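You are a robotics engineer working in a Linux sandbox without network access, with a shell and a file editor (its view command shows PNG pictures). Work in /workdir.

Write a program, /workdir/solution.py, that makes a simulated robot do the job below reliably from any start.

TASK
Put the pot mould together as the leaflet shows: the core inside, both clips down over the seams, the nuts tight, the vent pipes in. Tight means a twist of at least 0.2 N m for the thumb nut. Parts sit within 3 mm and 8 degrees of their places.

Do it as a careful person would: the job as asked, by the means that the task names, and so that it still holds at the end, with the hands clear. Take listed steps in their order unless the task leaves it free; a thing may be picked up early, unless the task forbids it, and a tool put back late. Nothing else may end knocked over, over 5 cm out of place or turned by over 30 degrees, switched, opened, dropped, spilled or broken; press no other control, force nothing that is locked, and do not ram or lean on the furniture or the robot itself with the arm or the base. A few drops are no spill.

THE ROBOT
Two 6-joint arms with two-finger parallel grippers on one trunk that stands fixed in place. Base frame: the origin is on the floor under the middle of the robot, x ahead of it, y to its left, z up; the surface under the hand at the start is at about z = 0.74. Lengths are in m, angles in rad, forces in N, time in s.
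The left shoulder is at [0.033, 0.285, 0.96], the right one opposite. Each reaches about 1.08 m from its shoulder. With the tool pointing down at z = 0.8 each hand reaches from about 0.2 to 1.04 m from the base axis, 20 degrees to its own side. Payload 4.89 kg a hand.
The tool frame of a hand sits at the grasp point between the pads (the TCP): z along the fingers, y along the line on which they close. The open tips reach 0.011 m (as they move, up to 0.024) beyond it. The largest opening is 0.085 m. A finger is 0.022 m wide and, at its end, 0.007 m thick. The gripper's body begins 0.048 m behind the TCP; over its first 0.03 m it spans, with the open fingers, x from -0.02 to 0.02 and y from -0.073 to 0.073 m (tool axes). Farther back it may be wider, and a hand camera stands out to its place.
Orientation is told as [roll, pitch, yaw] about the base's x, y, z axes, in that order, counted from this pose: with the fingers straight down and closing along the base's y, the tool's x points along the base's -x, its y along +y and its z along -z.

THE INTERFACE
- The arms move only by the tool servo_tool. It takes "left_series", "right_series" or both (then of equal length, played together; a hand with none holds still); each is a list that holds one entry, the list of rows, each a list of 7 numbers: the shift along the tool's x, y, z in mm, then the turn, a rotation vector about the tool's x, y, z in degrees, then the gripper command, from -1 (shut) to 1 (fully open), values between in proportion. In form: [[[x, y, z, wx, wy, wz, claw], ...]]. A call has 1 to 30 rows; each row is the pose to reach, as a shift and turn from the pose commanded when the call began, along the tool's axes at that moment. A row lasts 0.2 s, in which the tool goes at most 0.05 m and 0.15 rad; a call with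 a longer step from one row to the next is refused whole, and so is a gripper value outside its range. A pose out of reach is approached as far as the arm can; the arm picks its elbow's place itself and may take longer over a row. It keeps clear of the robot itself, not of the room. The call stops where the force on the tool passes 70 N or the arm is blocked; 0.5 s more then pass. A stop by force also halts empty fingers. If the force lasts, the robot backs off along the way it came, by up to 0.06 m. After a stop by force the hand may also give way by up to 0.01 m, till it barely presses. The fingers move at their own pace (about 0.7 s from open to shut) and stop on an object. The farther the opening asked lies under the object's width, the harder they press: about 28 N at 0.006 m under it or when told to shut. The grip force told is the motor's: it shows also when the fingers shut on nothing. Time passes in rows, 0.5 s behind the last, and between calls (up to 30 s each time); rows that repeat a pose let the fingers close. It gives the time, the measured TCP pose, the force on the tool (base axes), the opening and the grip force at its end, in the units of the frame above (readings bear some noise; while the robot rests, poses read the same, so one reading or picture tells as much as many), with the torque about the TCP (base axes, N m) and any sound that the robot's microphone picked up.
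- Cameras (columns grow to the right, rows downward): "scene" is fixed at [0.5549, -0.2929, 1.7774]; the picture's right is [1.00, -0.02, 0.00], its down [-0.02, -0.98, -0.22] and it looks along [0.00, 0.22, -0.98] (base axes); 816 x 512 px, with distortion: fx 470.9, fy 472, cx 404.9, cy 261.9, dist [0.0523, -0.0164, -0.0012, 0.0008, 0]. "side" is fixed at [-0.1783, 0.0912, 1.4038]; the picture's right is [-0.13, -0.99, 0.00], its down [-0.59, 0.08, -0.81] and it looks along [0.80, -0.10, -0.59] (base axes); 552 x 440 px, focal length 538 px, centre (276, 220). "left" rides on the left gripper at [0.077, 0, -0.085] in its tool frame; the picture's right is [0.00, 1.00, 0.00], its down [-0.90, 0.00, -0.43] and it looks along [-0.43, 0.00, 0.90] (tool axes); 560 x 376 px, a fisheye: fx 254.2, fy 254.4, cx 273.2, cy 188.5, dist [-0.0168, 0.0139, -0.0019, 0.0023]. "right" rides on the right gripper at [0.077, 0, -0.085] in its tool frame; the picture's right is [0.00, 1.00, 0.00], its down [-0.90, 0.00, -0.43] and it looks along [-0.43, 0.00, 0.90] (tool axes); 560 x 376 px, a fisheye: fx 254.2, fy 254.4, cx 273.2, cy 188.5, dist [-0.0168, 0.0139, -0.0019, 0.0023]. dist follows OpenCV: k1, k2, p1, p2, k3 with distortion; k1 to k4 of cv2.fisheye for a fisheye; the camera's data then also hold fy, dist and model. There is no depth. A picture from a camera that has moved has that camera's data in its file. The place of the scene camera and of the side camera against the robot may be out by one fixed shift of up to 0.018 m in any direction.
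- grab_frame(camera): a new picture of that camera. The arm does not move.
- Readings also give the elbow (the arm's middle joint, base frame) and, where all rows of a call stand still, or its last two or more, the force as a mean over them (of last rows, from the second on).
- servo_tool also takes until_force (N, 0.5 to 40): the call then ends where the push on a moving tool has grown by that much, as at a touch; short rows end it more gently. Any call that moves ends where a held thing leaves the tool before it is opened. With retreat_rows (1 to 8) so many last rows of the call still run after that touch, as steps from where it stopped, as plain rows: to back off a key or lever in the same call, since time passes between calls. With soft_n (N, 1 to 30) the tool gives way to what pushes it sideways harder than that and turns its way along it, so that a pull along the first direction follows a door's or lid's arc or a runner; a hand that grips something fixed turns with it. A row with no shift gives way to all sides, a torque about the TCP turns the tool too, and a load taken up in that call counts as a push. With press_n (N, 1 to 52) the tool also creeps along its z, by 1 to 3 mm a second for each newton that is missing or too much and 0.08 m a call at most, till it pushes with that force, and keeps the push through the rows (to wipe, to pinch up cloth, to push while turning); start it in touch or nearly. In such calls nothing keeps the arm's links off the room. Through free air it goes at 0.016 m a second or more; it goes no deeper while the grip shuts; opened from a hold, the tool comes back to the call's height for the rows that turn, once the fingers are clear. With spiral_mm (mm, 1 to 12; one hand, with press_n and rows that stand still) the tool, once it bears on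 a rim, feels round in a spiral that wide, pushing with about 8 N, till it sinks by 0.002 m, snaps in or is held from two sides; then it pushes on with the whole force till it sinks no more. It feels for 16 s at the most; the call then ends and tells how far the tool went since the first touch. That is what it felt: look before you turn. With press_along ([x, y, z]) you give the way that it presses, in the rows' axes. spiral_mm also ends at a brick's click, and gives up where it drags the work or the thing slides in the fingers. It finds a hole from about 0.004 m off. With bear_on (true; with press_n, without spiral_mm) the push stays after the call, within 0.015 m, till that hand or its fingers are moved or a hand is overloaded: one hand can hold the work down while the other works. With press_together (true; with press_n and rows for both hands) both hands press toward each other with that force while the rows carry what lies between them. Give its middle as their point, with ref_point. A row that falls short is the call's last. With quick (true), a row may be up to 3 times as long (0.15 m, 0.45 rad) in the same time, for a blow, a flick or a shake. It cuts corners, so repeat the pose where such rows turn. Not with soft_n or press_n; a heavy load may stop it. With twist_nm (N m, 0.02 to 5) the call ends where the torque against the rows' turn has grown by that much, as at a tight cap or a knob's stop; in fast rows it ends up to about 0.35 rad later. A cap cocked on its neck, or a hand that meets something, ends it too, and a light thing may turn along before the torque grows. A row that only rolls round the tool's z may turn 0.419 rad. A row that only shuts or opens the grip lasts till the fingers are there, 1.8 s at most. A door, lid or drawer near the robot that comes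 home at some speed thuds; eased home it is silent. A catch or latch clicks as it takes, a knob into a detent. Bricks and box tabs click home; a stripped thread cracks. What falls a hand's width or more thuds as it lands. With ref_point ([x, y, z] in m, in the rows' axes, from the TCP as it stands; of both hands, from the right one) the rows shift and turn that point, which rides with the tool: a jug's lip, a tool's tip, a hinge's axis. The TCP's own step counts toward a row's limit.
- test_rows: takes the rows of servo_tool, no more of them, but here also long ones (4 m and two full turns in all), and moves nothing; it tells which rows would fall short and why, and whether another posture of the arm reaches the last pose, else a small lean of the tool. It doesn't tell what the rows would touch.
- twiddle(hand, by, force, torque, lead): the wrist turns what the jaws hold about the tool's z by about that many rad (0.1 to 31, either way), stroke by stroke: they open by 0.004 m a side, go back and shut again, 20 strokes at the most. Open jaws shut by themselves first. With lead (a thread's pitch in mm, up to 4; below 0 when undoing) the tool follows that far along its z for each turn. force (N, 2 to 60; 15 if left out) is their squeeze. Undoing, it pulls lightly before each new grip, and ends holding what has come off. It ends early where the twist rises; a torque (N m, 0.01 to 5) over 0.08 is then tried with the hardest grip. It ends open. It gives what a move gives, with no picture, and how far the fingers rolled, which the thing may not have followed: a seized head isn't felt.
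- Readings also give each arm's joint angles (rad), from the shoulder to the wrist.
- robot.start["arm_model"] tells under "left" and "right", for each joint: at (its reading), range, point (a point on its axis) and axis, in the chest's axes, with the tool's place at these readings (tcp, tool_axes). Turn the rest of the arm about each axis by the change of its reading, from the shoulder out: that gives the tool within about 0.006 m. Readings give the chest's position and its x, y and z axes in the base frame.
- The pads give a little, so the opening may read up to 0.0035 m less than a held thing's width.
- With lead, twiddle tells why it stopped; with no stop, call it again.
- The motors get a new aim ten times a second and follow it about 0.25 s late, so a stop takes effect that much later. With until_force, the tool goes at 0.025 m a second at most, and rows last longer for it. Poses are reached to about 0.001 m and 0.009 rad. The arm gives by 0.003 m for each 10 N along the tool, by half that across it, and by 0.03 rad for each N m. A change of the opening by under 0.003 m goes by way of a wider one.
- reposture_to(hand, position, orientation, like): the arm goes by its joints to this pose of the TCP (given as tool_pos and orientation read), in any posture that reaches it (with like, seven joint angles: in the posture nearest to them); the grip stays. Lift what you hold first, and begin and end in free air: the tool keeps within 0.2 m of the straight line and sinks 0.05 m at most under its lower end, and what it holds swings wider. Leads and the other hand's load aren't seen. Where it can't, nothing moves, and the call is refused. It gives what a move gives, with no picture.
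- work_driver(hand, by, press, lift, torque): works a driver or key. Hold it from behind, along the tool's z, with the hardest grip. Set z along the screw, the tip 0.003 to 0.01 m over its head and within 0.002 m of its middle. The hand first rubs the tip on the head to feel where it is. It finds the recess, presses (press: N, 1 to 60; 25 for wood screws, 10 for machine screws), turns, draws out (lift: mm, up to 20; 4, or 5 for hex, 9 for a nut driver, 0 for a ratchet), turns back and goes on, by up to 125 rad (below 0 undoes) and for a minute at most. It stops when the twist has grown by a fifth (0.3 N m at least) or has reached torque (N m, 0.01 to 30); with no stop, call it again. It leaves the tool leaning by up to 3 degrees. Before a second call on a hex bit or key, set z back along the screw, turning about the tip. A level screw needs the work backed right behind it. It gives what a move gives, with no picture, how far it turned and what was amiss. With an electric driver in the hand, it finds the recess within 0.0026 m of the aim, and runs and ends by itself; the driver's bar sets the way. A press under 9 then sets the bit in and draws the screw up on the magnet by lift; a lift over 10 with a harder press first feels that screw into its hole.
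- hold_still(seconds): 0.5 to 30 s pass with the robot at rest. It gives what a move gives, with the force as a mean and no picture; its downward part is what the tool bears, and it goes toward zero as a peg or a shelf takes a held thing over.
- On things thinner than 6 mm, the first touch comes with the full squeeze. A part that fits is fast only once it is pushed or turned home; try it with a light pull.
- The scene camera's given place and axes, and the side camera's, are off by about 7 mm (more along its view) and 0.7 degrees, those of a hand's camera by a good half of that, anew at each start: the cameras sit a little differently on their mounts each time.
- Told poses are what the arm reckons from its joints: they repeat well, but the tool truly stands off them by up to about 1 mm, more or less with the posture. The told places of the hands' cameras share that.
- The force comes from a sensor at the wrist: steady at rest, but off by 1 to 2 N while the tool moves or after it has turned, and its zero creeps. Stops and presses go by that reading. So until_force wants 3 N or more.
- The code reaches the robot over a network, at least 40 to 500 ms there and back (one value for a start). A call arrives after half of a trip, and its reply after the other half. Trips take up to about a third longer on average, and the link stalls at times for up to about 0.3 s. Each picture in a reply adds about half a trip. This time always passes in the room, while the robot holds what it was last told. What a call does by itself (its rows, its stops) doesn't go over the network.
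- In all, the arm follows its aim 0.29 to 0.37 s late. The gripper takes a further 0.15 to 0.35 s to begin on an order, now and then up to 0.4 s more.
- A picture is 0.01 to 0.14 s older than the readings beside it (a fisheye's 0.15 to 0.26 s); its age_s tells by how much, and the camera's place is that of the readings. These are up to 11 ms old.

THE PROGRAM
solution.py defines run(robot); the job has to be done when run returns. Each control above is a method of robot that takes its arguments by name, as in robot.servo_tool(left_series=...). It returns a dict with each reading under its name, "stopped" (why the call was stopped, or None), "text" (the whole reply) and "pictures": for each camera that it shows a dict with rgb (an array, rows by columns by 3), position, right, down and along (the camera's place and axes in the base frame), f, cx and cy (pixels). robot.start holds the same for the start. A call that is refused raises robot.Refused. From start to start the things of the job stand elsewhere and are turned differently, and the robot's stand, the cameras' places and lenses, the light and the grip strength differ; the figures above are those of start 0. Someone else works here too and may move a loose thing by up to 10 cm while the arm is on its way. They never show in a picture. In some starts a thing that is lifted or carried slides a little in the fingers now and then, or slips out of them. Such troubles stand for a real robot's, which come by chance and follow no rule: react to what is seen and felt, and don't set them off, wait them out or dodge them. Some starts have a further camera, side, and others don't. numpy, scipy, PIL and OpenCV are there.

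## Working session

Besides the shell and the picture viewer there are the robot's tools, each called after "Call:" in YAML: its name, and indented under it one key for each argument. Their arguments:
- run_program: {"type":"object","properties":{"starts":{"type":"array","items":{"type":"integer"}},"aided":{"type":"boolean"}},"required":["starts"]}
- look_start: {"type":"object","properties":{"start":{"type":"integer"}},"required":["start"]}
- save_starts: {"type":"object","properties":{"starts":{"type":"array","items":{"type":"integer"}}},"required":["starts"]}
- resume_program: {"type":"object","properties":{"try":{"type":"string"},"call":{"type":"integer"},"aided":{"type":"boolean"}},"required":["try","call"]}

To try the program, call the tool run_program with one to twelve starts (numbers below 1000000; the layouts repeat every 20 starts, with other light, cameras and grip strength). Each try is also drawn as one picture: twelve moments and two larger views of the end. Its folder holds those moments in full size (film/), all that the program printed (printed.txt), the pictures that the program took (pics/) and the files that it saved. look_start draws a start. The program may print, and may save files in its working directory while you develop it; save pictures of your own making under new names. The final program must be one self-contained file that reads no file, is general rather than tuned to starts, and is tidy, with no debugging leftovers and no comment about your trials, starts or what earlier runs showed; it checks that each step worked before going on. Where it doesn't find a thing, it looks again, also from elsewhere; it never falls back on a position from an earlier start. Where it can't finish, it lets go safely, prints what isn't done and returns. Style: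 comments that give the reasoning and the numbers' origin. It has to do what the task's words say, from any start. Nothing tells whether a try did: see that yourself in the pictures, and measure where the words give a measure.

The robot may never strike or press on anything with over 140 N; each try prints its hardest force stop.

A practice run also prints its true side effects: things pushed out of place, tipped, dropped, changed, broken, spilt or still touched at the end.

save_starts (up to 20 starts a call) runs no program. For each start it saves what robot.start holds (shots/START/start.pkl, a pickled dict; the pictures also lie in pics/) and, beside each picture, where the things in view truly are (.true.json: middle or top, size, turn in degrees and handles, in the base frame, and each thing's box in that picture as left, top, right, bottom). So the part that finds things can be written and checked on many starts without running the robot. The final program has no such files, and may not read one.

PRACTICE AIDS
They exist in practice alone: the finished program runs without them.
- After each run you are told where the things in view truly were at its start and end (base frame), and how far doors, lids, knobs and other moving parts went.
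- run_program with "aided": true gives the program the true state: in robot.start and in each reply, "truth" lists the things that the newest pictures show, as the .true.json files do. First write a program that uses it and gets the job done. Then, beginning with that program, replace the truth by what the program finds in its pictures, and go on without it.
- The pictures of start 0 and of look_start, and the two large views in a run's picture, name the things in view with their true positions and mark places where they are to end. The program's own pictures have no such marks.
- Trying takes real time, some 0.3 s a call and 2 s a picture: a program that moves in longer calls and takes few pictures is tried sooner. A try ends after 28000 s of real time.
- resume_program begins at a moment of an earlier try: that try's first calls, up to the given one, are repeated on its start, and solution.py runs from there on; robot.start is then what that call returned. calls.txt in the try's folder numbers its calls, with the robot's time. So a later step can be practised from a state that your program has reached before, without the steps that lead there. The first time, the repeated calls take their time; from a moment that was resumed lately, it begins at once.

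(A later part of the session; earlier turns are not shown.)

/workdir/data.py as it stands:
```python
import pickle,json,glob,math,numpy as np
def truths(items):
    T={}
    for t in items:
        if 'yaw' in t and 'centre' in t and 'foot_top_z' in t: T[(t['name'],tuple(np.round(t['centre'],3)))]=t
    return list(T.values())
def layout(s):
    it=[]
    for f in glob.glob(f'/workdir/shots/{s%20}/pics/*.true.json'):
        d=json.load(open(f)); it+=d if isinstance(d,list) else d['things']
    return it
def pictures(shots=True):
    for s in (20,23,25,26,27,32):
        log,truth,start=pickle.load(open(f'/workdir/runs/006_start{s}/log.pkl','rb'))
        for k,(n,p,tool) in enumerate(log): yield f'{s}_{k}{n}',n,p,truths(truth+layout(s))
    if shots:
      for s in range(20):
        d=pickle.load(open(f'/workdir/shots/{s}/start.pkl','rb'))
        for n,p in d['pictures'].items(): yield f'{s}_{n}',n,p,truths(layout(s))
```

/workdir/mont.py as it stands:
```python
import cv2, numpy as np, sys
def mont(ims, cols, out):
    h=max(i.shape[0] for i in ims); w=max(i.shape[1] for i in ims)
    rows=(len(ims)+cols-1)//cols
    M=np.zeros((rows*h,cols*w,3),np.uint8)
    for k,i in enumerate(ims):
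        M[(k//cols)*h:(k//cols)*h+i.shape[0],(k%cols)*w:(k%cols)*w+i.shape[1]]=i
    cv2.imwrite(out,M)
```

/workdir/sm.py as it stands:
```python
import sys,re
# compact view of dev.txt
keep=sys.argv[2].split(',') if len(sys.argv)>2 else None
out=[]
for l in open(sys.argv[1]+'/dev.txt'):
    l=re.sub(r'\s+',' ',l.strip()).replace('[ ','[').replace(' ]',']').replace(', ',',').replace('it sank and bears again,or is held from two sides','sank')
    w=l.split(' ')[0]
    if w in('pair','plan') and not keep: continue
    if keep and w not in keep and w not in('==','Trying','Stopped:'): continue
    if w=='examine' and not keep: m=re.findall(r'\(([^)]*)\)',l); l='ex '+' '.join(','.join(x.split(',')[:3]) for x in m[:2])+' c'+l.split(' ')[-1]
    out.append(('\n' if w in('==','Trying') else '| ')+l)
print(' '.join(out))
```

```bash
cd /workdir && ls runs; cat src/x_exp.py | head -100; cat t_find.py; cat dev.py; cat pv.py
```

```text
002_start2
003_start2
004_start2
005_start1
006_start20
006_start23
006_start25
006_start26
006_start27
006_start32
007_start40
007_start42
007_start45
007_start48
008_start40
008_start42
008_start45
008_start48
009_start41
009_start43
009_start44
009_start46
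009_start47
009_start49
009_start50
009_start51
010_start51
import pickle
from scipy.optimize import least_squares
np.set_printoptions(precision=2,suppress=True,linewidth=160)
def flat(pose,x): return shift(x[0],x[1])@pose@turn(z=x[2])
def locate(view,shape,pose,others=(),spread=(3,3,.04),reaches=(8,5,3,2,1.5,1.5)):
    cam=view.pose; keep=view.screens; view.screens=keep+list(others)
    x,q,n=fit(lambda x:[(view,cam,[(shape,flat(pose,x))])],spread,reaches); view.screens=keep
    return flat(pose,x),q,n
def calibrate(arm,base):
    c=place_of(base); views=[]; poses=[]
    h=arm.heading(c)
    for yaw,z,back in ((-1.9,900,10),(-0.6,860,0),(0.6,960,-20),(1.9,870,10)):
        arm.go(upright(c[0],c[1],z,h+yaw)@shift(-back))
        v=arm.look(); p,q,n=locate(v,BASE,base,spread=(8,8,.05),reaches=(14,12,10,7,5,3,2)); views.append(v); poses.append(p)
        print('cal view',place_of(p)-c,round(q,2))
    pts=BASE.corners[::7]
    def miss(x): return np.concatenate([(v.lens(carry(inv(v.told@nudge(x[:6]))@flat(base,x[6:]),pts))-v.pixels(carry(p,pts))).ravel() for v,p in zip(views,poses)]+[x[:6]/[4,4,4,.006,.006,.006]*5])
    x=least_squares(miss,np.zeros(9),x_scale=[1,1,1,.01,.01,.01,1,1,.01]).x
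    M=nudge(x[:6]); B=flat(base,x[6:])
    x,q,n=fit(lambda x:[(v,v.told@M@nudge(x[:6]),[(BASE,flat(B,x[6:]))]) for v in views],[3,3,4,.006,.006,.006,2,2,.02],(6,5,4,3,2,2,1.5,1.5))
    arm.mount=M@nudge(x[:6]); print('mount',place_of(arm.mount),turn_of(arm.mount)*1000,q)
    return flat(B,x[6:])
def say(arm,tag):
    d=arm.reply
    print('  ',tag,'pos',place_of(arm.pose()),'F',d[arm.name+'_force'],'T',d[arm.name+'_ft_torque'],'w',arm.width(),'|',[l for l in d['text'].split('\n') if not l.startswith(('left_','right_','chest','time','left joints','right joints','stops so'))])
LOG=[]
def run(robot):
    L,R=Arm(robot,'left'),Arm(robot,'right')
    T={}
    for t in robot.start['truth']:
        if 'yaw' in t: T.setdefault(t['name'],[]).append(shift(t['centre'][0]*1000,t['centre'][1]*1000,t['foot_top_z'][0]*1000)@turn(z=math.radians(t['yaw'])))
    def park(a): a.go(shift(z=max(0,1000-a.aim[2,3]))@a.aim,upright(380,a.side*480,1050,0))
    B=T['mould base'][0]
    park(R); B=calibrate(L,B); park(L); print('B',place_of(B),math.degrees(yaw_of(B)))
    B=calibrate(R,B); park(R); print('B',place_of(B),math.degrees(yaw_of(B)))
    done=[]; cur=[None]
    def job(name,shape,P,G,width,seat,entry,turns,rnd,force=6):
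        nonlocal B
        arm=L if P[1,3]>B[1,3] else R
        if cur[0] not in (None,arm): park(cur[0])
        cur[0]=arm
        opts=[(a,s) for a in turns for s in seat]
        if rnd:
            a,s=min(opts,key=lambda o:abs(arm.wrist(B@o[1]@G@turn(z=o[0])))); G=G@turn(z=a)
            P=P@turn(z=arm.wrist(P@G)*-1+rnd-1)
        else:
            a,s=min(opts,key=lambda o:max(abs(arm.wrist(B@o[1]@G@turn(z=o[0]))),abs(arm.wrist(P@G@turn(z=o[0]))))); G=G@turn(z=a)
        print('==',name,arm.name,'wrist',arm.wrist(P@G),arm.wrist(B@s@G))
        at=lambda p,z:shift(z=z-p[2,3])@p
        arm.claw=min(1,(width+22)/42.5-1)
        arm.go(at(arm.aim,max(900,arm.aim[2,3])),at(P@G,900),shift(z=shape.high[2]-G[2,3]+35)@P@G)
        v=arm.look(); P,q,n=locate(v,shape,P,spread=(3,3,1e-4 if rnd else .04)); print('  part',place_of(P),q,n); LOG.append((name,'pre',v,P))
        arm.go(P@G,step=15); arm.grip(0); say(arm,'shut')
        v=arm.look(); P,q,n=locate(v,shape,P,spread=(1,1,1e-4 if rnd else .02),reaches=(4,3,2,1.5)); H=inv(v.tool)@P; print('  held',place_of(H),place_of(inv(G)),q,n);LOG.append((name,'shut',v,P))
        zc=865+G[2,3]
        hover=lambda:at(B@s,TABLE+entry+5)@inv(H)
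        arm.go(at(arm.aim,zc),at(hover(),zc),hover())
        v=arm.look(); cam=v.pose
        x,q,n=fit(lambda x:[(v,cam,[(shape,v.tool@nudge(x)@H)])],[4,.3,4,.005,.02,.01],(8,6,4,3,2,1.5,1.5))
        print('  in hand',x[:3],np.degrees(x[3:]),round(q,2),'foot',place_of(nudge(x)@H)-place_of(H))
        if norm(x[:3])>2.5: H=nudge(x)@H; print('  SLID')
        v.screens.append((shape,v.tool@H))
        k=len(done)
        x,q,n=fit(lambda x:[(v,cam,[(BASE,flat(B,x))]+[(sh,flat(B,x)@p) for sh,p in done])],[2,2,.02],(4,3,2,1.5,1.5)); B=flat(B,x); print('  base',x,round(q,2),n); LOG.append((name,'hover',v,B,H))
        arm.go(hover()); say(arm,'hover'); print('   err',place_of(arm.pose())-place_of(hover()))
        goal=B@s@inv(H)
        for tr in range(3):
            hit=arm.touch(shift(z=-2.5)@goal,force); say(arm,'down'); gap=arm.pose()[2,3]-goal[2,3]; print('   gap',gap,'off',place_of(arm.pose())-place_of(goal))
            if gap<1 or name=='nut' and gap<10: break
            arm.play([arm.aim]*3,press_n=10,spiral_mm=3); say(arm,'spiral'); gap=arm.pose()[2,3]-goal[2,3]; print('   gap',gap,'off',place_of(arm.pose())-place_of(goal))
            if gap<1 or name=='nut' and gap<10: break
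            goal=shift(*(place_of(arm.pose())-place_of(goal))[:2])@goal
        if name=='nut':
            for _ in range(4):
                arm.reply=robot.twiddle(hand=arm.name,by=31,force=15,torque=0.35,lead=1.25); say(arm,'twiddle'); print('   gap',arm.pose()[2,3]-goal[2,3]); arm.aim=arm.pose()
                if arm.reply['stopped'] or 'rose' in arm.reply['text'] or arm.pose()[2,3]-goal[2,3]<0.3: break
        arm.grip(width+14); say(arm,'open'); arm.go(shift(z=60)@arm.aim)
        v=arm.look(); cam=v.pose
        x,q,n=fit(lambda x:[(v,cam,[(BASE,flat(B,x))]+[(sh,flat(B,x)@p) for sh,p in done]+[(shape,flat(B,x)@s@nudge(x[3:]))])],[2,2,.02,1,1,2,.01,.01,1e-4 if rnd else .03],(4,3,2,1.5,1.5)); B=flat(B,x)
        print('  after: base',x[:3],'part',x[3:6],np.degrees(x[6:]),round(q,2)); done.append((shape,s@nudge(x[3:]))); LOG.append((name,'after',v,B,list(done)))
        pickle.dump([(l[0],l[1],l[2].rgb,l[2].pose,l[2].tool,l[3]) for l in LOG],open('log.pkl','wb'))
    pi=math.pi; Z=lambda a:turn(z=a)
    job('core',CORE,T['mould core'][0],upright(0,0,30,0),53,[shift(z=15.5)],35,(0,pi),1)
    for k in (0,1): job('half',HALF,T['mould half'][k]@shift(-36),upright(58,0,38,0),20,[Z(k*pi)@shift(0.4,0,13)],82.7,(0,pi),0)
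    for k in (0,1): job('clip',CLIP,T['seam clip'][k],upright(0,0,32,pi/2),22,[Z(k*pi)@shift(0,56.7,13)],63,(0,pi),0)
    job('plate',PLATE,T['pouring plate'][0],upright(0,0,34,0),38,[Z(k*pi)@shift(z=63) for k in (0,1)],82.7,(0,pi),0)
    for k in (0,1): job('nut',NUT,T['thumb nut'][k],upright(0,0,26.5,0),26,[Z(k*pi)@shift(60,0,70.5)],82.7,(0,pi/2,pi,-pi/2),1)
    for k in (0,1): job('pipe',PIPE,T['vent pipe'][k],upright(0,0,57,pi/2),12,[Z(k*pi)@shift(0,30,62.5)],70.5,(0,pi),1)
    park(cur[0])
import sys,time; sys.path.insert(0,'/workdir')
from dev import *; import data, numpy as np, cv2, math
g=load('a_geom','b_shape','c_models','d_view','e_arm','f_find')
NAME={'core':'mould core','half':'mould half','clip':'seam clip','plate':'pouring plate','nut':'thumb nut','pipe':'vent pipe','rack':'pipe rack'}
res=[]
t0=time.time()
for tag,n,p,T in data.pictures():
    if n=='side' or (n!='scene' and int(tag.split('_')[0])<20): continue
    v=g['View'](p)
    tb=np.array([t for t in T if t['name']=='mould base'][0]['centre'])*1000
    for kind in (*g['STEPS'][:5],g['PIPE_RACK']):
        k=kind.name
        tr=[np.array(t['centre'])*1000 for t in T if t['name']==NAME[k]]
        for th in g['sightings'](v,kind,kind.rests[:1],tb,520):
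            c=th.middle()
            d=min([np.linalg.norm((c-t)[:2]) for t in tr]+[999])
            res.append((tag,n,k,th.score,1.0,d,c))
print(time.time()-t0)
pickle.dump(res,open('/tmp/res.pkl','wb'))
import pickle,glob,json
from mont import mont
def load(*names):
    g={}
    for n in names: exec(compile(open(f'/workdir/src/{n}.py').read(),n,'exec'),g)
    return g
def overlay(g,view,things,k=5,box=None,pad=12):
    import numpy as np,cv2
    tr=[g['Trace'](view,s,p,things[:i]+things[i+1:],1.5) for i,(s,p) in enumerate(things)]
    px=[view.pixels(g['carry'](p,t.points)) for t,(s,p) in zip(tr,things)]
    al=np.vstack(px+[view.pixels(g['carry'](p,s.corners)) for s,p in things])
    lo=np.clip(al.min(0)-pad,0,view.size-10).astype(int); hi=np.clip(al.max(0)+pad,10,view.size).astype(int)
    if box: k=box/max(hi-lo)
    im=cv2.warpAffine(view.rgb[:,:,::-1],np.array([[k,0,-lo[0]*k],[0,k,-lo[1]*k]],float),tuple(int(v) for v in np.maximum((hi-lo)*k,10)),flags=cv2.INTER_CUBIC)
    for t,q,(s,p) in zip(tr,px,things):
        m=t.misses(view.pose,p)
        for a,mm,w in zip(q,m,t.weight):
            c=(0,255,0) if abs(mm)<0.5 and w>0 else ((0,255,255) if w>0 else (255,0,255))
            cv2.circle(im,tuple(((a-lo)*k*16).astype(int)),18,c,-1,cv2.LINE_AA,4)
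    return im
def rectify(g,view,pose,z,xr,yr,k=8,grid=10):
    import numpy as np,cv2
    xs=np.arange(xr[0],xr[1],1/k); ys=np.arange(yr[1],yr[0],-1/k)
    X,Y=np.meshgrid(xs,ys)
    px=view.pixels(g['carry'](pose,np.stack([X,Y,0*X+z],-1)))
    im=cv2.remap(view.rgb[:,:,::-1].copy(),px.astype(np.float32),None,cv2.INTER_CUBIC)
    return im
import sys,glob,cv2
from mont import mont
# pv.py out cols run:call run:call ...  (first picture at or after the call; t<sec> picks by time; +n further pictures)
ims=[]
for a in sys.argv[3:]:
    run,c=a.split(':'); n=1
    if '+' in c: c,n=c.split('+'); n=int(n)
    d=glob.glob(f'runs/{run}*')[0]
    if c[0]=='t': c=next(l.split()[0] for l in open(d+'/calls.txt') if l[0].isdigit() and float(l.split()[1])>=float(c[1:]))
    fs=sorted((int(f.split('/')[-1].split('_')[0]),f) for f in glob.glob(d+'/pics/*.png'))
    for k,f in [x for x in fs if x[0]>=int(c)][:n]:
        im=cv2.imread(f); im=cv2.resize(im,(560,376),interpolation=cv2.INTER_AREA) if im.shape[1]>560 else im
        cv2.putText(im,f'{run}:{k}',(4,14),0,.5,(0,255,255),1); ims.append(im)
mont(ims,int(sys.argv[2]),f'v/{sys.argv[1]}.png')
```

```bash
cd /workdir && for r in runs/009_start4[479] runs/009_start50; do python3 sm.py $r examine,down,spiral,press,after | cut -c1-400 | sed -E 's/examine \[[^]]*\] //g; s/,\([^]]*\)\]/]/g' ; done | head -60; grep -n "in reach" -r runs/010_start51/*.txt | head -5 | cut -c1-600; python3 - <<'E'
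import data,collections
print(collections.Counter(t['name'] for s in range(20) for t in data.truths(data.layout(s))))
E
```

```text
== core t 67 | [(13.4,0.84,1.0,-0.0)] 0.98 | [(13.5,0.88,1.0,-0.0)] 1.0 | down [0.3 0.1 -0.4] | press [0.3 0. -0.4] | after [0.5 -0.2 1.2 -0.] 0.8 1.0 
== half t 117 | [(20.9,0.95,1.0,-0.6)] 0.77 | [(18.9,0.88,1.0,-0.6)] 0.81 | down [-0.2 -0.2 68.] | spiral [-0.8 -0.2 0.3] stopped in row 3 (left hand): sank; the commanded pose is now the measured one | press [-0.8 -0.2 0.3] | after [-0.1 -0.4 -0.5 0.] 0.96 0.8 
== half t 169 | [(20.8,0.86,1.0,1.6)] 0.92 | [(15.4,0.97,1.0,1.6)] 0.97 | down [-0.2 0.3 0.6] | press [-0.2 0.1 0.1] | after [-0.4 0.3 -0.2 0.] 0.95 0.97 
== clip t 211 | [(16.0,0.85,1.0,1.4)] 0.82 | [(14.9,0.92,1.0,1.5)] 1.0 | down [-0.4 -0.1 -0.1] | press [-0.3 -0.2 -0.2] | after [0.2 1.6 -0.1 0.] 0.96 0.96 
== clip t 250 | [(12.6,0.67,1.0,1.5)] 0.65 | [(17.0,0.93,1.0,1.6)] 0.98 | down [-0.1 0.5 49.2] | spiral [-1.8 -0.6 -0.6] stopped in row 3 (left hand): sank; the commanded pose is now the measured one | press [-1.7 -0.7 -0.7] | after [
== plate t 296 | [(22.9,0.85,1.0,2.4)] 0.96 | [(20.7,0.81,1.0,2.4)] 0.98 | down [0.1 0.2 13.3] | spiral [-1. 0.3 -0.8] stopped in row 3 (right hand): sank; the commanded pose is now the measured one | press [-0.8 0.7 -0.8]
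== nut t 349 | [(12.2,0.91,1.0,0.0)] 1.0 | [(11.9,0.92,1.0,0.0)] 0.93 | down [-0.4 0.7 0.3] | after [0.9 -0.1 -0.2 -0.] 0.93 0.97 
== nut t 600 | [(12.2,1.0,1.0,0.0)] 0.79 | [(12.4,0.93,1.0,-0.0)] 0.99 | down [-0.3 1.1 -0.] | after [0.5 0.3 -0.2 0.] 0.8 0.95 
== pipe t 852 | [(11.7,0.98,1.0,2.3)] 0.6 | [(11.0,0.92,1.0,2.3)] 1.0 | down [-0.1 0.5 7.9] | spiral [-0.4 -0.8 -0.1] stopped in row 3 (right hand): sank; the commanded pose is now the measured one | press [-0.3 -0.8 -0.1] | after [-0.1 -0.3 -0.1 -0.] 0.85 1.0 
== pipe t 903 | [(11.8,0.98,1.0,2.3)] 0.63 | [(11.0,0.92,1.0,2.3)] 1.0 | down [0.3 -0.6 -0.6] | press [0.4 -0.7 -0.6] | after [-0.1 0.1 -0.1 0.] 0.9 0.99

== core t 58 | [(14.2,0.89,1.0,0.0)] 0.97 | [(12.6,0.83,1.0,0.0)] 1.0 | down [0.5 0. -0.3] | press [0.5 -0.1 -0.4] | after [0.2 0.3 0.1 -0.] 0.9 1.0 
== half t 103 | [(21.9,0.93,1.0,-0.3)] 0.93 | [(20.4,0.94,1.0,-0.3)] 0.98 | down [0.3 -0.6 0.] | press [0.3 -0.6 0.] | after [0.2 -0.2 -0.4 -0.] 0.96 0.81 
== half t 139 | [(20.8,0.95,1.0,-0.2)] 0.86 | [(18.4,0.85,1.0,-0.2)] 0.9 | down [0.4 -0.2 68.9] | spiral [1.9 -0.2 57.8] stopped in row 3 (left hand): sank; the commanded pose is now the measured one | spiral [2.7 0.6 0.] stopped 
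== clip t 191 | [(14.2,0.8,1.0,0.5)] 0.96 | [(14.5,0.91,1.0,0.6)] 1.0 | down [-0.1 -0.1 -0.5] | press [0. -0.2 -0.6] | after [-0.2 -1.1 0.2 -0.] 0.89 0.95 
== clip t 231 | [(14.9,0.76,1.0,-0.1)] 0.9 | [(15.1,0.95,1.0,-0.2)] 1.0 | [(15.3,0.86,1.0,-0.2)] 1.0 | down [0. -0.4 -0.2] | press [0.2 -0.6 -
== plate t 278 | [(22.1,0.8,1.0,-0.1)] 0.98 | [(19.9,0.77,1.0,-0.1)] 0.97 | down [-0.4 0.2 -0.] | press [0.1 0.4 -0.] | after [-0.2 0.1 0.8 0.] 0.78 0.97 
== nut t 322 | [(11.6,0.86,1.0,-0.0)] 1.0 | [(11.4,0.87,1.0,0.0)] 0.95 | down [0.5 -0.5 0.6] | after [0.3 0.5 0.1 0.] 0.83 0.94 
== nut t 537 | [(0.3,0.02,0.6,-2.7)] 0.51 
Trying again: the right hand did not arrive: it fell short. 
== nut t 555 | [(12.7,0.96,1.0,0.0)] 1.0 | [(12.2,0.94,1.0,0.0)] 0.94 | down [0.9 0.3 0.7] | after [0. -0.2 0.1 0.] 0.83 0.88 
== pipe t 762 | [(11.3,0.94,1.0,1.1)] 0.81 | [(10.4,0.87,1.0,1.1)] 1.0 | down [0.4 0.6 7.8] | spiral [-0.7 -2.1 -0.1] stopped in row 3 (right hand): sank; the commanded pose is now the measured one | press [-0.6 -2. -0.1] | after [0.3 0.5 -0.1 0.] 0.93 1.0 
== pipe t 803 | [(11.7,0.97,1.0,1.1)] 0.81 | [(10.2,0.85,1.0,1.1)] 1.0 | down [0.2 0.3 8.2] | spiral [0.2 -1. 0.1] stopped in row 3 (right hand): sank; the commanded pose is now the measured one | press [0.2 -1. -0.] | after [-0.7 -0.4 -0.2 0.] 0.95 0.96

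== core t 64 | [(13.6,0.85,1.0,0.0)] 0.99 | [(13.0,0.85,1.0,0.0)] 1.0 | down [-0.1 -0.2 -0.] | press [-0.1 -0.2 -0.] | after [0.6 -0. 0.4 0.] 0.82 1.0 
== half t 117 | [(22.7,0.95,1.0,0.9)] 0.9 | [(20.9,0.97,1.0,0.9)] 0.89 | down [0.1 -0.2 -0.2] | press [0.1 -0.2 -0.2] | after [0.1 -0.1 -0.3 -0.] 0.94 0.7 
== half t 164 | [(19.0,0.87,1.0,0.1)] 0.85 | [(18.1,0.88,1.0,0.1)] 0.85 | down [-0.4 -0.3 68.8] | spiral [0.7 -0.3 57.6] stopped in row 3 (left hand): sank; the commanded pose is now the measured one | spiral [1.6 -0.3 -0.2] stopp
== clip t 214 | [(14.1,0.78,1.0,0.7)] 0.9 | [(13.7,0.85,1.0,0.6)] 1.0 | down [-0.2 -0.1 -0.5] | press [-0.2 -0.2 -0.6] | after [-0.8 -0.3 0.4 -0.] 0.95 0.95 
== clip t 254 | [(16.1,0.82,1.0,-2.1)] 0.81 | [(14.9,0.83,1.0,-2.2)] 0.99 | down [0.3 0.1 0.3] | press [0.4 0. 0.1] | after [0. 0.5 -0.4 -0.] 0.71 0.64 
== plate t 296 | [(22.5,0.83,1.0,1.7)] 0.98 | [(20.3,0.79,1.0,1.7)] 0.98 
Trying again: the part slipped out of the fingers. 
== plate t 328 | [(22.2,0.81,1.0,1.7)] 0.97 | [(20.5,0.8,1.0,1.7)] 0.98 | down [0.3 0.4 7.9] | spiral [-0.5 0.7 -0.2] stopped in row 3 (right hand): sank; the commanded pose is now the measured one | press [-0.1 0.8 -0.2] 
== nut t 374 | [(12.1,0.9,1.0,-0.0)] 0.94 | [(10.9,0.83,1.0,-0.0)] 0.92 | down [-0.2 0.2 0.9] | after [-0.2 0.2 -0.2 -0.] 0.95 0.96 
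== nut t 614 | [(12.9,0.97,1.0,0.0)] 0.98 | [(10.1,0.78,1.0,0.0)] 0.91 | down [0.5 -0.4 0.3] | after [0. -0.3 -0.1 0.] 0.85 0.91 
== pipe t 830 | [(11.5,0.96,1.0,1.2)] 0.84 | [(10.9,0.91,1.0,1.2)] 0.99 | down [0.6 0.4 8.] | spiral [1.7 -0.5 0.] stopped in row 3 (right hand): sank; the commanded pose is now the measured one | press [1.9 -0.4 0.] | after [0.6 -0. -0.2 -0.] 0.89 0.98 
== pipe t 877 | [(11.8,0.98,1.0,1.2)] 0.8 | [(10.7,0.89,1.0,1.2)] 0.98 | down [0.4 -0. 8.4] | spiral [1.8 -0.7 0.4] stopped in row 3 (right hand): sank; the commanded pose is now the measured one | press [2. -0.5 0.4] | after [0.1 0. -0.2 -0.] 0.86 1.0

== core t 63 | [(13.4,0.84,1.0,0.0)] 0.98 | [(12.8,0.84,1.0,-0.0)] 1.0 | down [-0.2 -0.3 -0.1] | press [-0.2 -0.3 -0.1] | after [-0. -0.2 0.9 -0.] 0.82 1.0 
== half t 113 | [(19.8,0.92,1.0,-0.2)] 0.87 | [(19.0,0.86,1.0,-0.2)] 0.98 | down [-0.4 -0.2 67.8] | spiral [-1. -0.7 0.] stopped in row 3 (left hand): sank; the commanded pose is now the measured one | press [-0.9 -0.8 -0.1] | after [0.2 0.6 -0.3 -0.] 0.83 0.62 
== half t 158 | [(21.6,0.88,1.0,2.6)] 0.98 | [(14.8,0.92,1.0,2.6)] 0.97 | down [-0.7 -0.5 58.1] | spiral [-1.8 -0.8 0.1] stopped in row 3 (left hand): sank; the commanded pose is now the measured one | press [-1.7 -1. 0.1] | aft
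== clip t 200 | [(14.9,0.77,1.0,-1.5)] 0.93 | [(12.5,0.7,1.0,-1.5)] 0.98 | down [0.3 -0.3 0.3] | press [0.4 -0.4 0.2] | after [0.4 0.1 -0.4 -0.] 0.68 0.47 
== clip t 238 | [(15.5,0.83,1.0,1.8)] 0.89 | [(12.1,0.75,1.0,1.8)] 0.99 | down [-0.4 -0.3 -0.] | press [-0.3 -0.3 -0.] | after [0.2 0.1 -0.4 -0.] 0.95 0.97 
== plate t 274 | [(19.3,0.8,1.0,1.9)] 0.97 | [(19.0,0.79,1.0,1.9)] 0.98 | down [-0.2 0.4 18.] | spiral [-1. 2. -0.5] stopped in row 3 (right hand): sank; the commanded pose is now the measured one | press [-0.7 2. -0.5] 
== nut t 325 | [(12.1,0.91,1.0,0.0)] 1.0 | [(11.4,0.86,1.0,0.0)] 1.0 | down [-1. 0.6 0.6] | after [0.5 -0.3 0.2 -0.] 0.88 0.97 
== nut t 535 | [(10.8,0.8,1.0,-0.0)] 0.53 | [(11.6,0.88,1.0,0.0)] 0.96 | down [1.2 1. 1.2] | after [0. -0.4 -0.1 -0.] 0.92 0.94 
== pipe t 774 | [(10.9,0.91,1.0,1.8)] 0.6 | [(10.9,0.92,1.0,1.8)] 1.0 | down [0.6 -0.1 7.8] | spiral [-1.1 -0.5 -0.2] stopped in row 3 (right hand): sank; the commanded pose is now the measured one | press [-0.8 -0.3 -0.2] | after [0.6 1. -0.1 0.] 0.8 1.0 
== pipe t 818 | [(10.6,0.89,1.0,1.8)] 0.6 | [(10.4,0.87,1.0,1.8)] 1.0 | down [0.2 0.3 -0.1] | press [0.2 0.4 -0.1] | after [-0.4 -1.2 -0.3 0.] 0.92 1.0
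runs/010_start51/printed.txt:2:{'stopped': None, 'text': 'every row is in reach', 'every row is in reach': '', 'truth': [{'name': 'mould base', 'centre': [0.401, 0.037, 0.781], 'size': [0.17, 0.144, 0.083], 'yaw': -88.0, 'tilt': 0, 'foot_top_z': [0.74, 0.823]}, {'name': 'mould core', 'centre': [0.349, 0.004, 0.78], 'size': [0.054, 0.054, 0.038], 'yaw': 151.0, 'tilt': 92, 'foot_top_z': [0.745, 0.816]}, {'name': 'mould half', 'centre': [0.326, 0.327, 0.765], 'size': [0.072, 0.118, 0.05], 'yaw': -61.0, 'tilt': 0, 'foot_top_z': [0.74, 0.79]}, {'name': 'seam clip', 'centre': [0.558, 0.09, 0.76], 's
Counter({'mould half': 40, 'seam clip': 40, 'vent pipe': 40, 'thumb nut': 40, 'mould base': 20, 'mould core': 20, 'pouring plate': 20, 'pipe rack': 16, 'leaflet': 15})
```

```bash
cd /workdir && tail -60 solution.py | cut -c1-220; ls runs/010_start51
```

```text
        job.use(None)
    except (Trouble, robot.Refused) as trouble:
        print(f"The arm could not be parked: {trouble}.")


import pickle
np.set_printoptions(precision=1, suppress=True, linewidth=200, legacy="1.25")
SKIP_NUTS = False
TRUTH = []
def LOG(stage, name, view, pose):
    with open("log.pkl", "ab") as f:
        pickle.dump(dict(stage=stage, name=name, rgb=view.rgb, cam=view.pose, tool=view.tool, pose=pose, lens=(view.focal, view.centre, view.dist), truth=TRUTH[-1] if TRUTH else None, n=len(TRUTH)), f)
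_run = run
def run(robot):
    class Spy:
        start, Refused = robot.start, robot.Refused
        def __getattr__(self, name):
            def call(**k):
                d = getattr(robot, name)(**k)
                if name == "grab_frame": TRUTH.append(d.get("truth"))
                return d
            return call
    import sys, traceback
    out = sys.stdout; sys.stdout = open("dev.txt", "w", buffering=1)
    try: _run(Spy())
    except Exception: traceback.print_exc(file=sys.stdout)
    sys.stdout = out
    print("".join(l for l in open("dev.txt") if not l.startswith(("  ", "==", "cal")))[-500:])

def run(robot):
    print(sorted(robot.start.keys()), list(robot.start.get("pictures", {})))
    st = dict(robot.start)
    st["pictures"] = {n: robot.grab_frame(camera=n)["pictures"][n] for n in ("left", "right")}
    if "arm_model" not in st: st["arm_model"] = {"left": {"point": [[0.033, 0.285, 0]]}, "right": {"point": [[0.033, -0.285, 0]]}}
    class R:
        start, Refused = st, robot.Refused
        def __getattr__(s, n): return getattr(robot, n)
    arm = Arm(R(), "left"); arm.mount = shift(3.8, -5.6, -13.1) @ turn(0.0012, 0.0077, -0.012)
    arm.go(at_height(arm.aim, 960))
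    def test(pose, tag):
        poses = arm.line(arm.aim, pose, 50)[::-1][::2][::-1]
        steps = [inv(arm.aim) @ p for p in poses]
        rows = [[*map(float, place_of(s)), *map(float, np.degrees(turn_of(s))), 1.0] for s in steps]
        r = robot.test_rows(left_series=[rows])
        return r
    r = test(upright(400, 100, 770, 0) @ turn(y=0.8), "a"); print({k: v for k, v in r.items() if k != "pictures"})
    r = test(upright(1200, 100, 770, 0) @ turn(y=0.8), "a"); print({k: v for k, v in r.items() if k != "pictures"})
    out = []
    for x in (280, 400, 550, 700, 850):
        for y in (300, 100, -100):
            for a in range(8):
                az = a * math.pi / 4
                p = shift(x, y, 770) @ turn(-math.sin(az) * 0.9, math.cos(az) * 0.9, 0) @ upright(0, 0, 0, 0)
                out.append((x, y, a, test(p, "")["text"]))
    pickle.dump(out, open("tests.pkl", "wb"))
    arm.claw = 1.0
    place = np.array([349, 4, 780.])
    for yaw in (0.7, 2.2, -0.7, -2.2):
        arm.go(upright(*place[:2], place[2] + 120, arm.heading(place) + yaw) @ shift(40))
        v = arm.look(); LOG("study", "core", v, np.eye(4))
calls.txt
film
film.png
log.pkl
pics
printed.txt
solution.py
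tests.pkl
```

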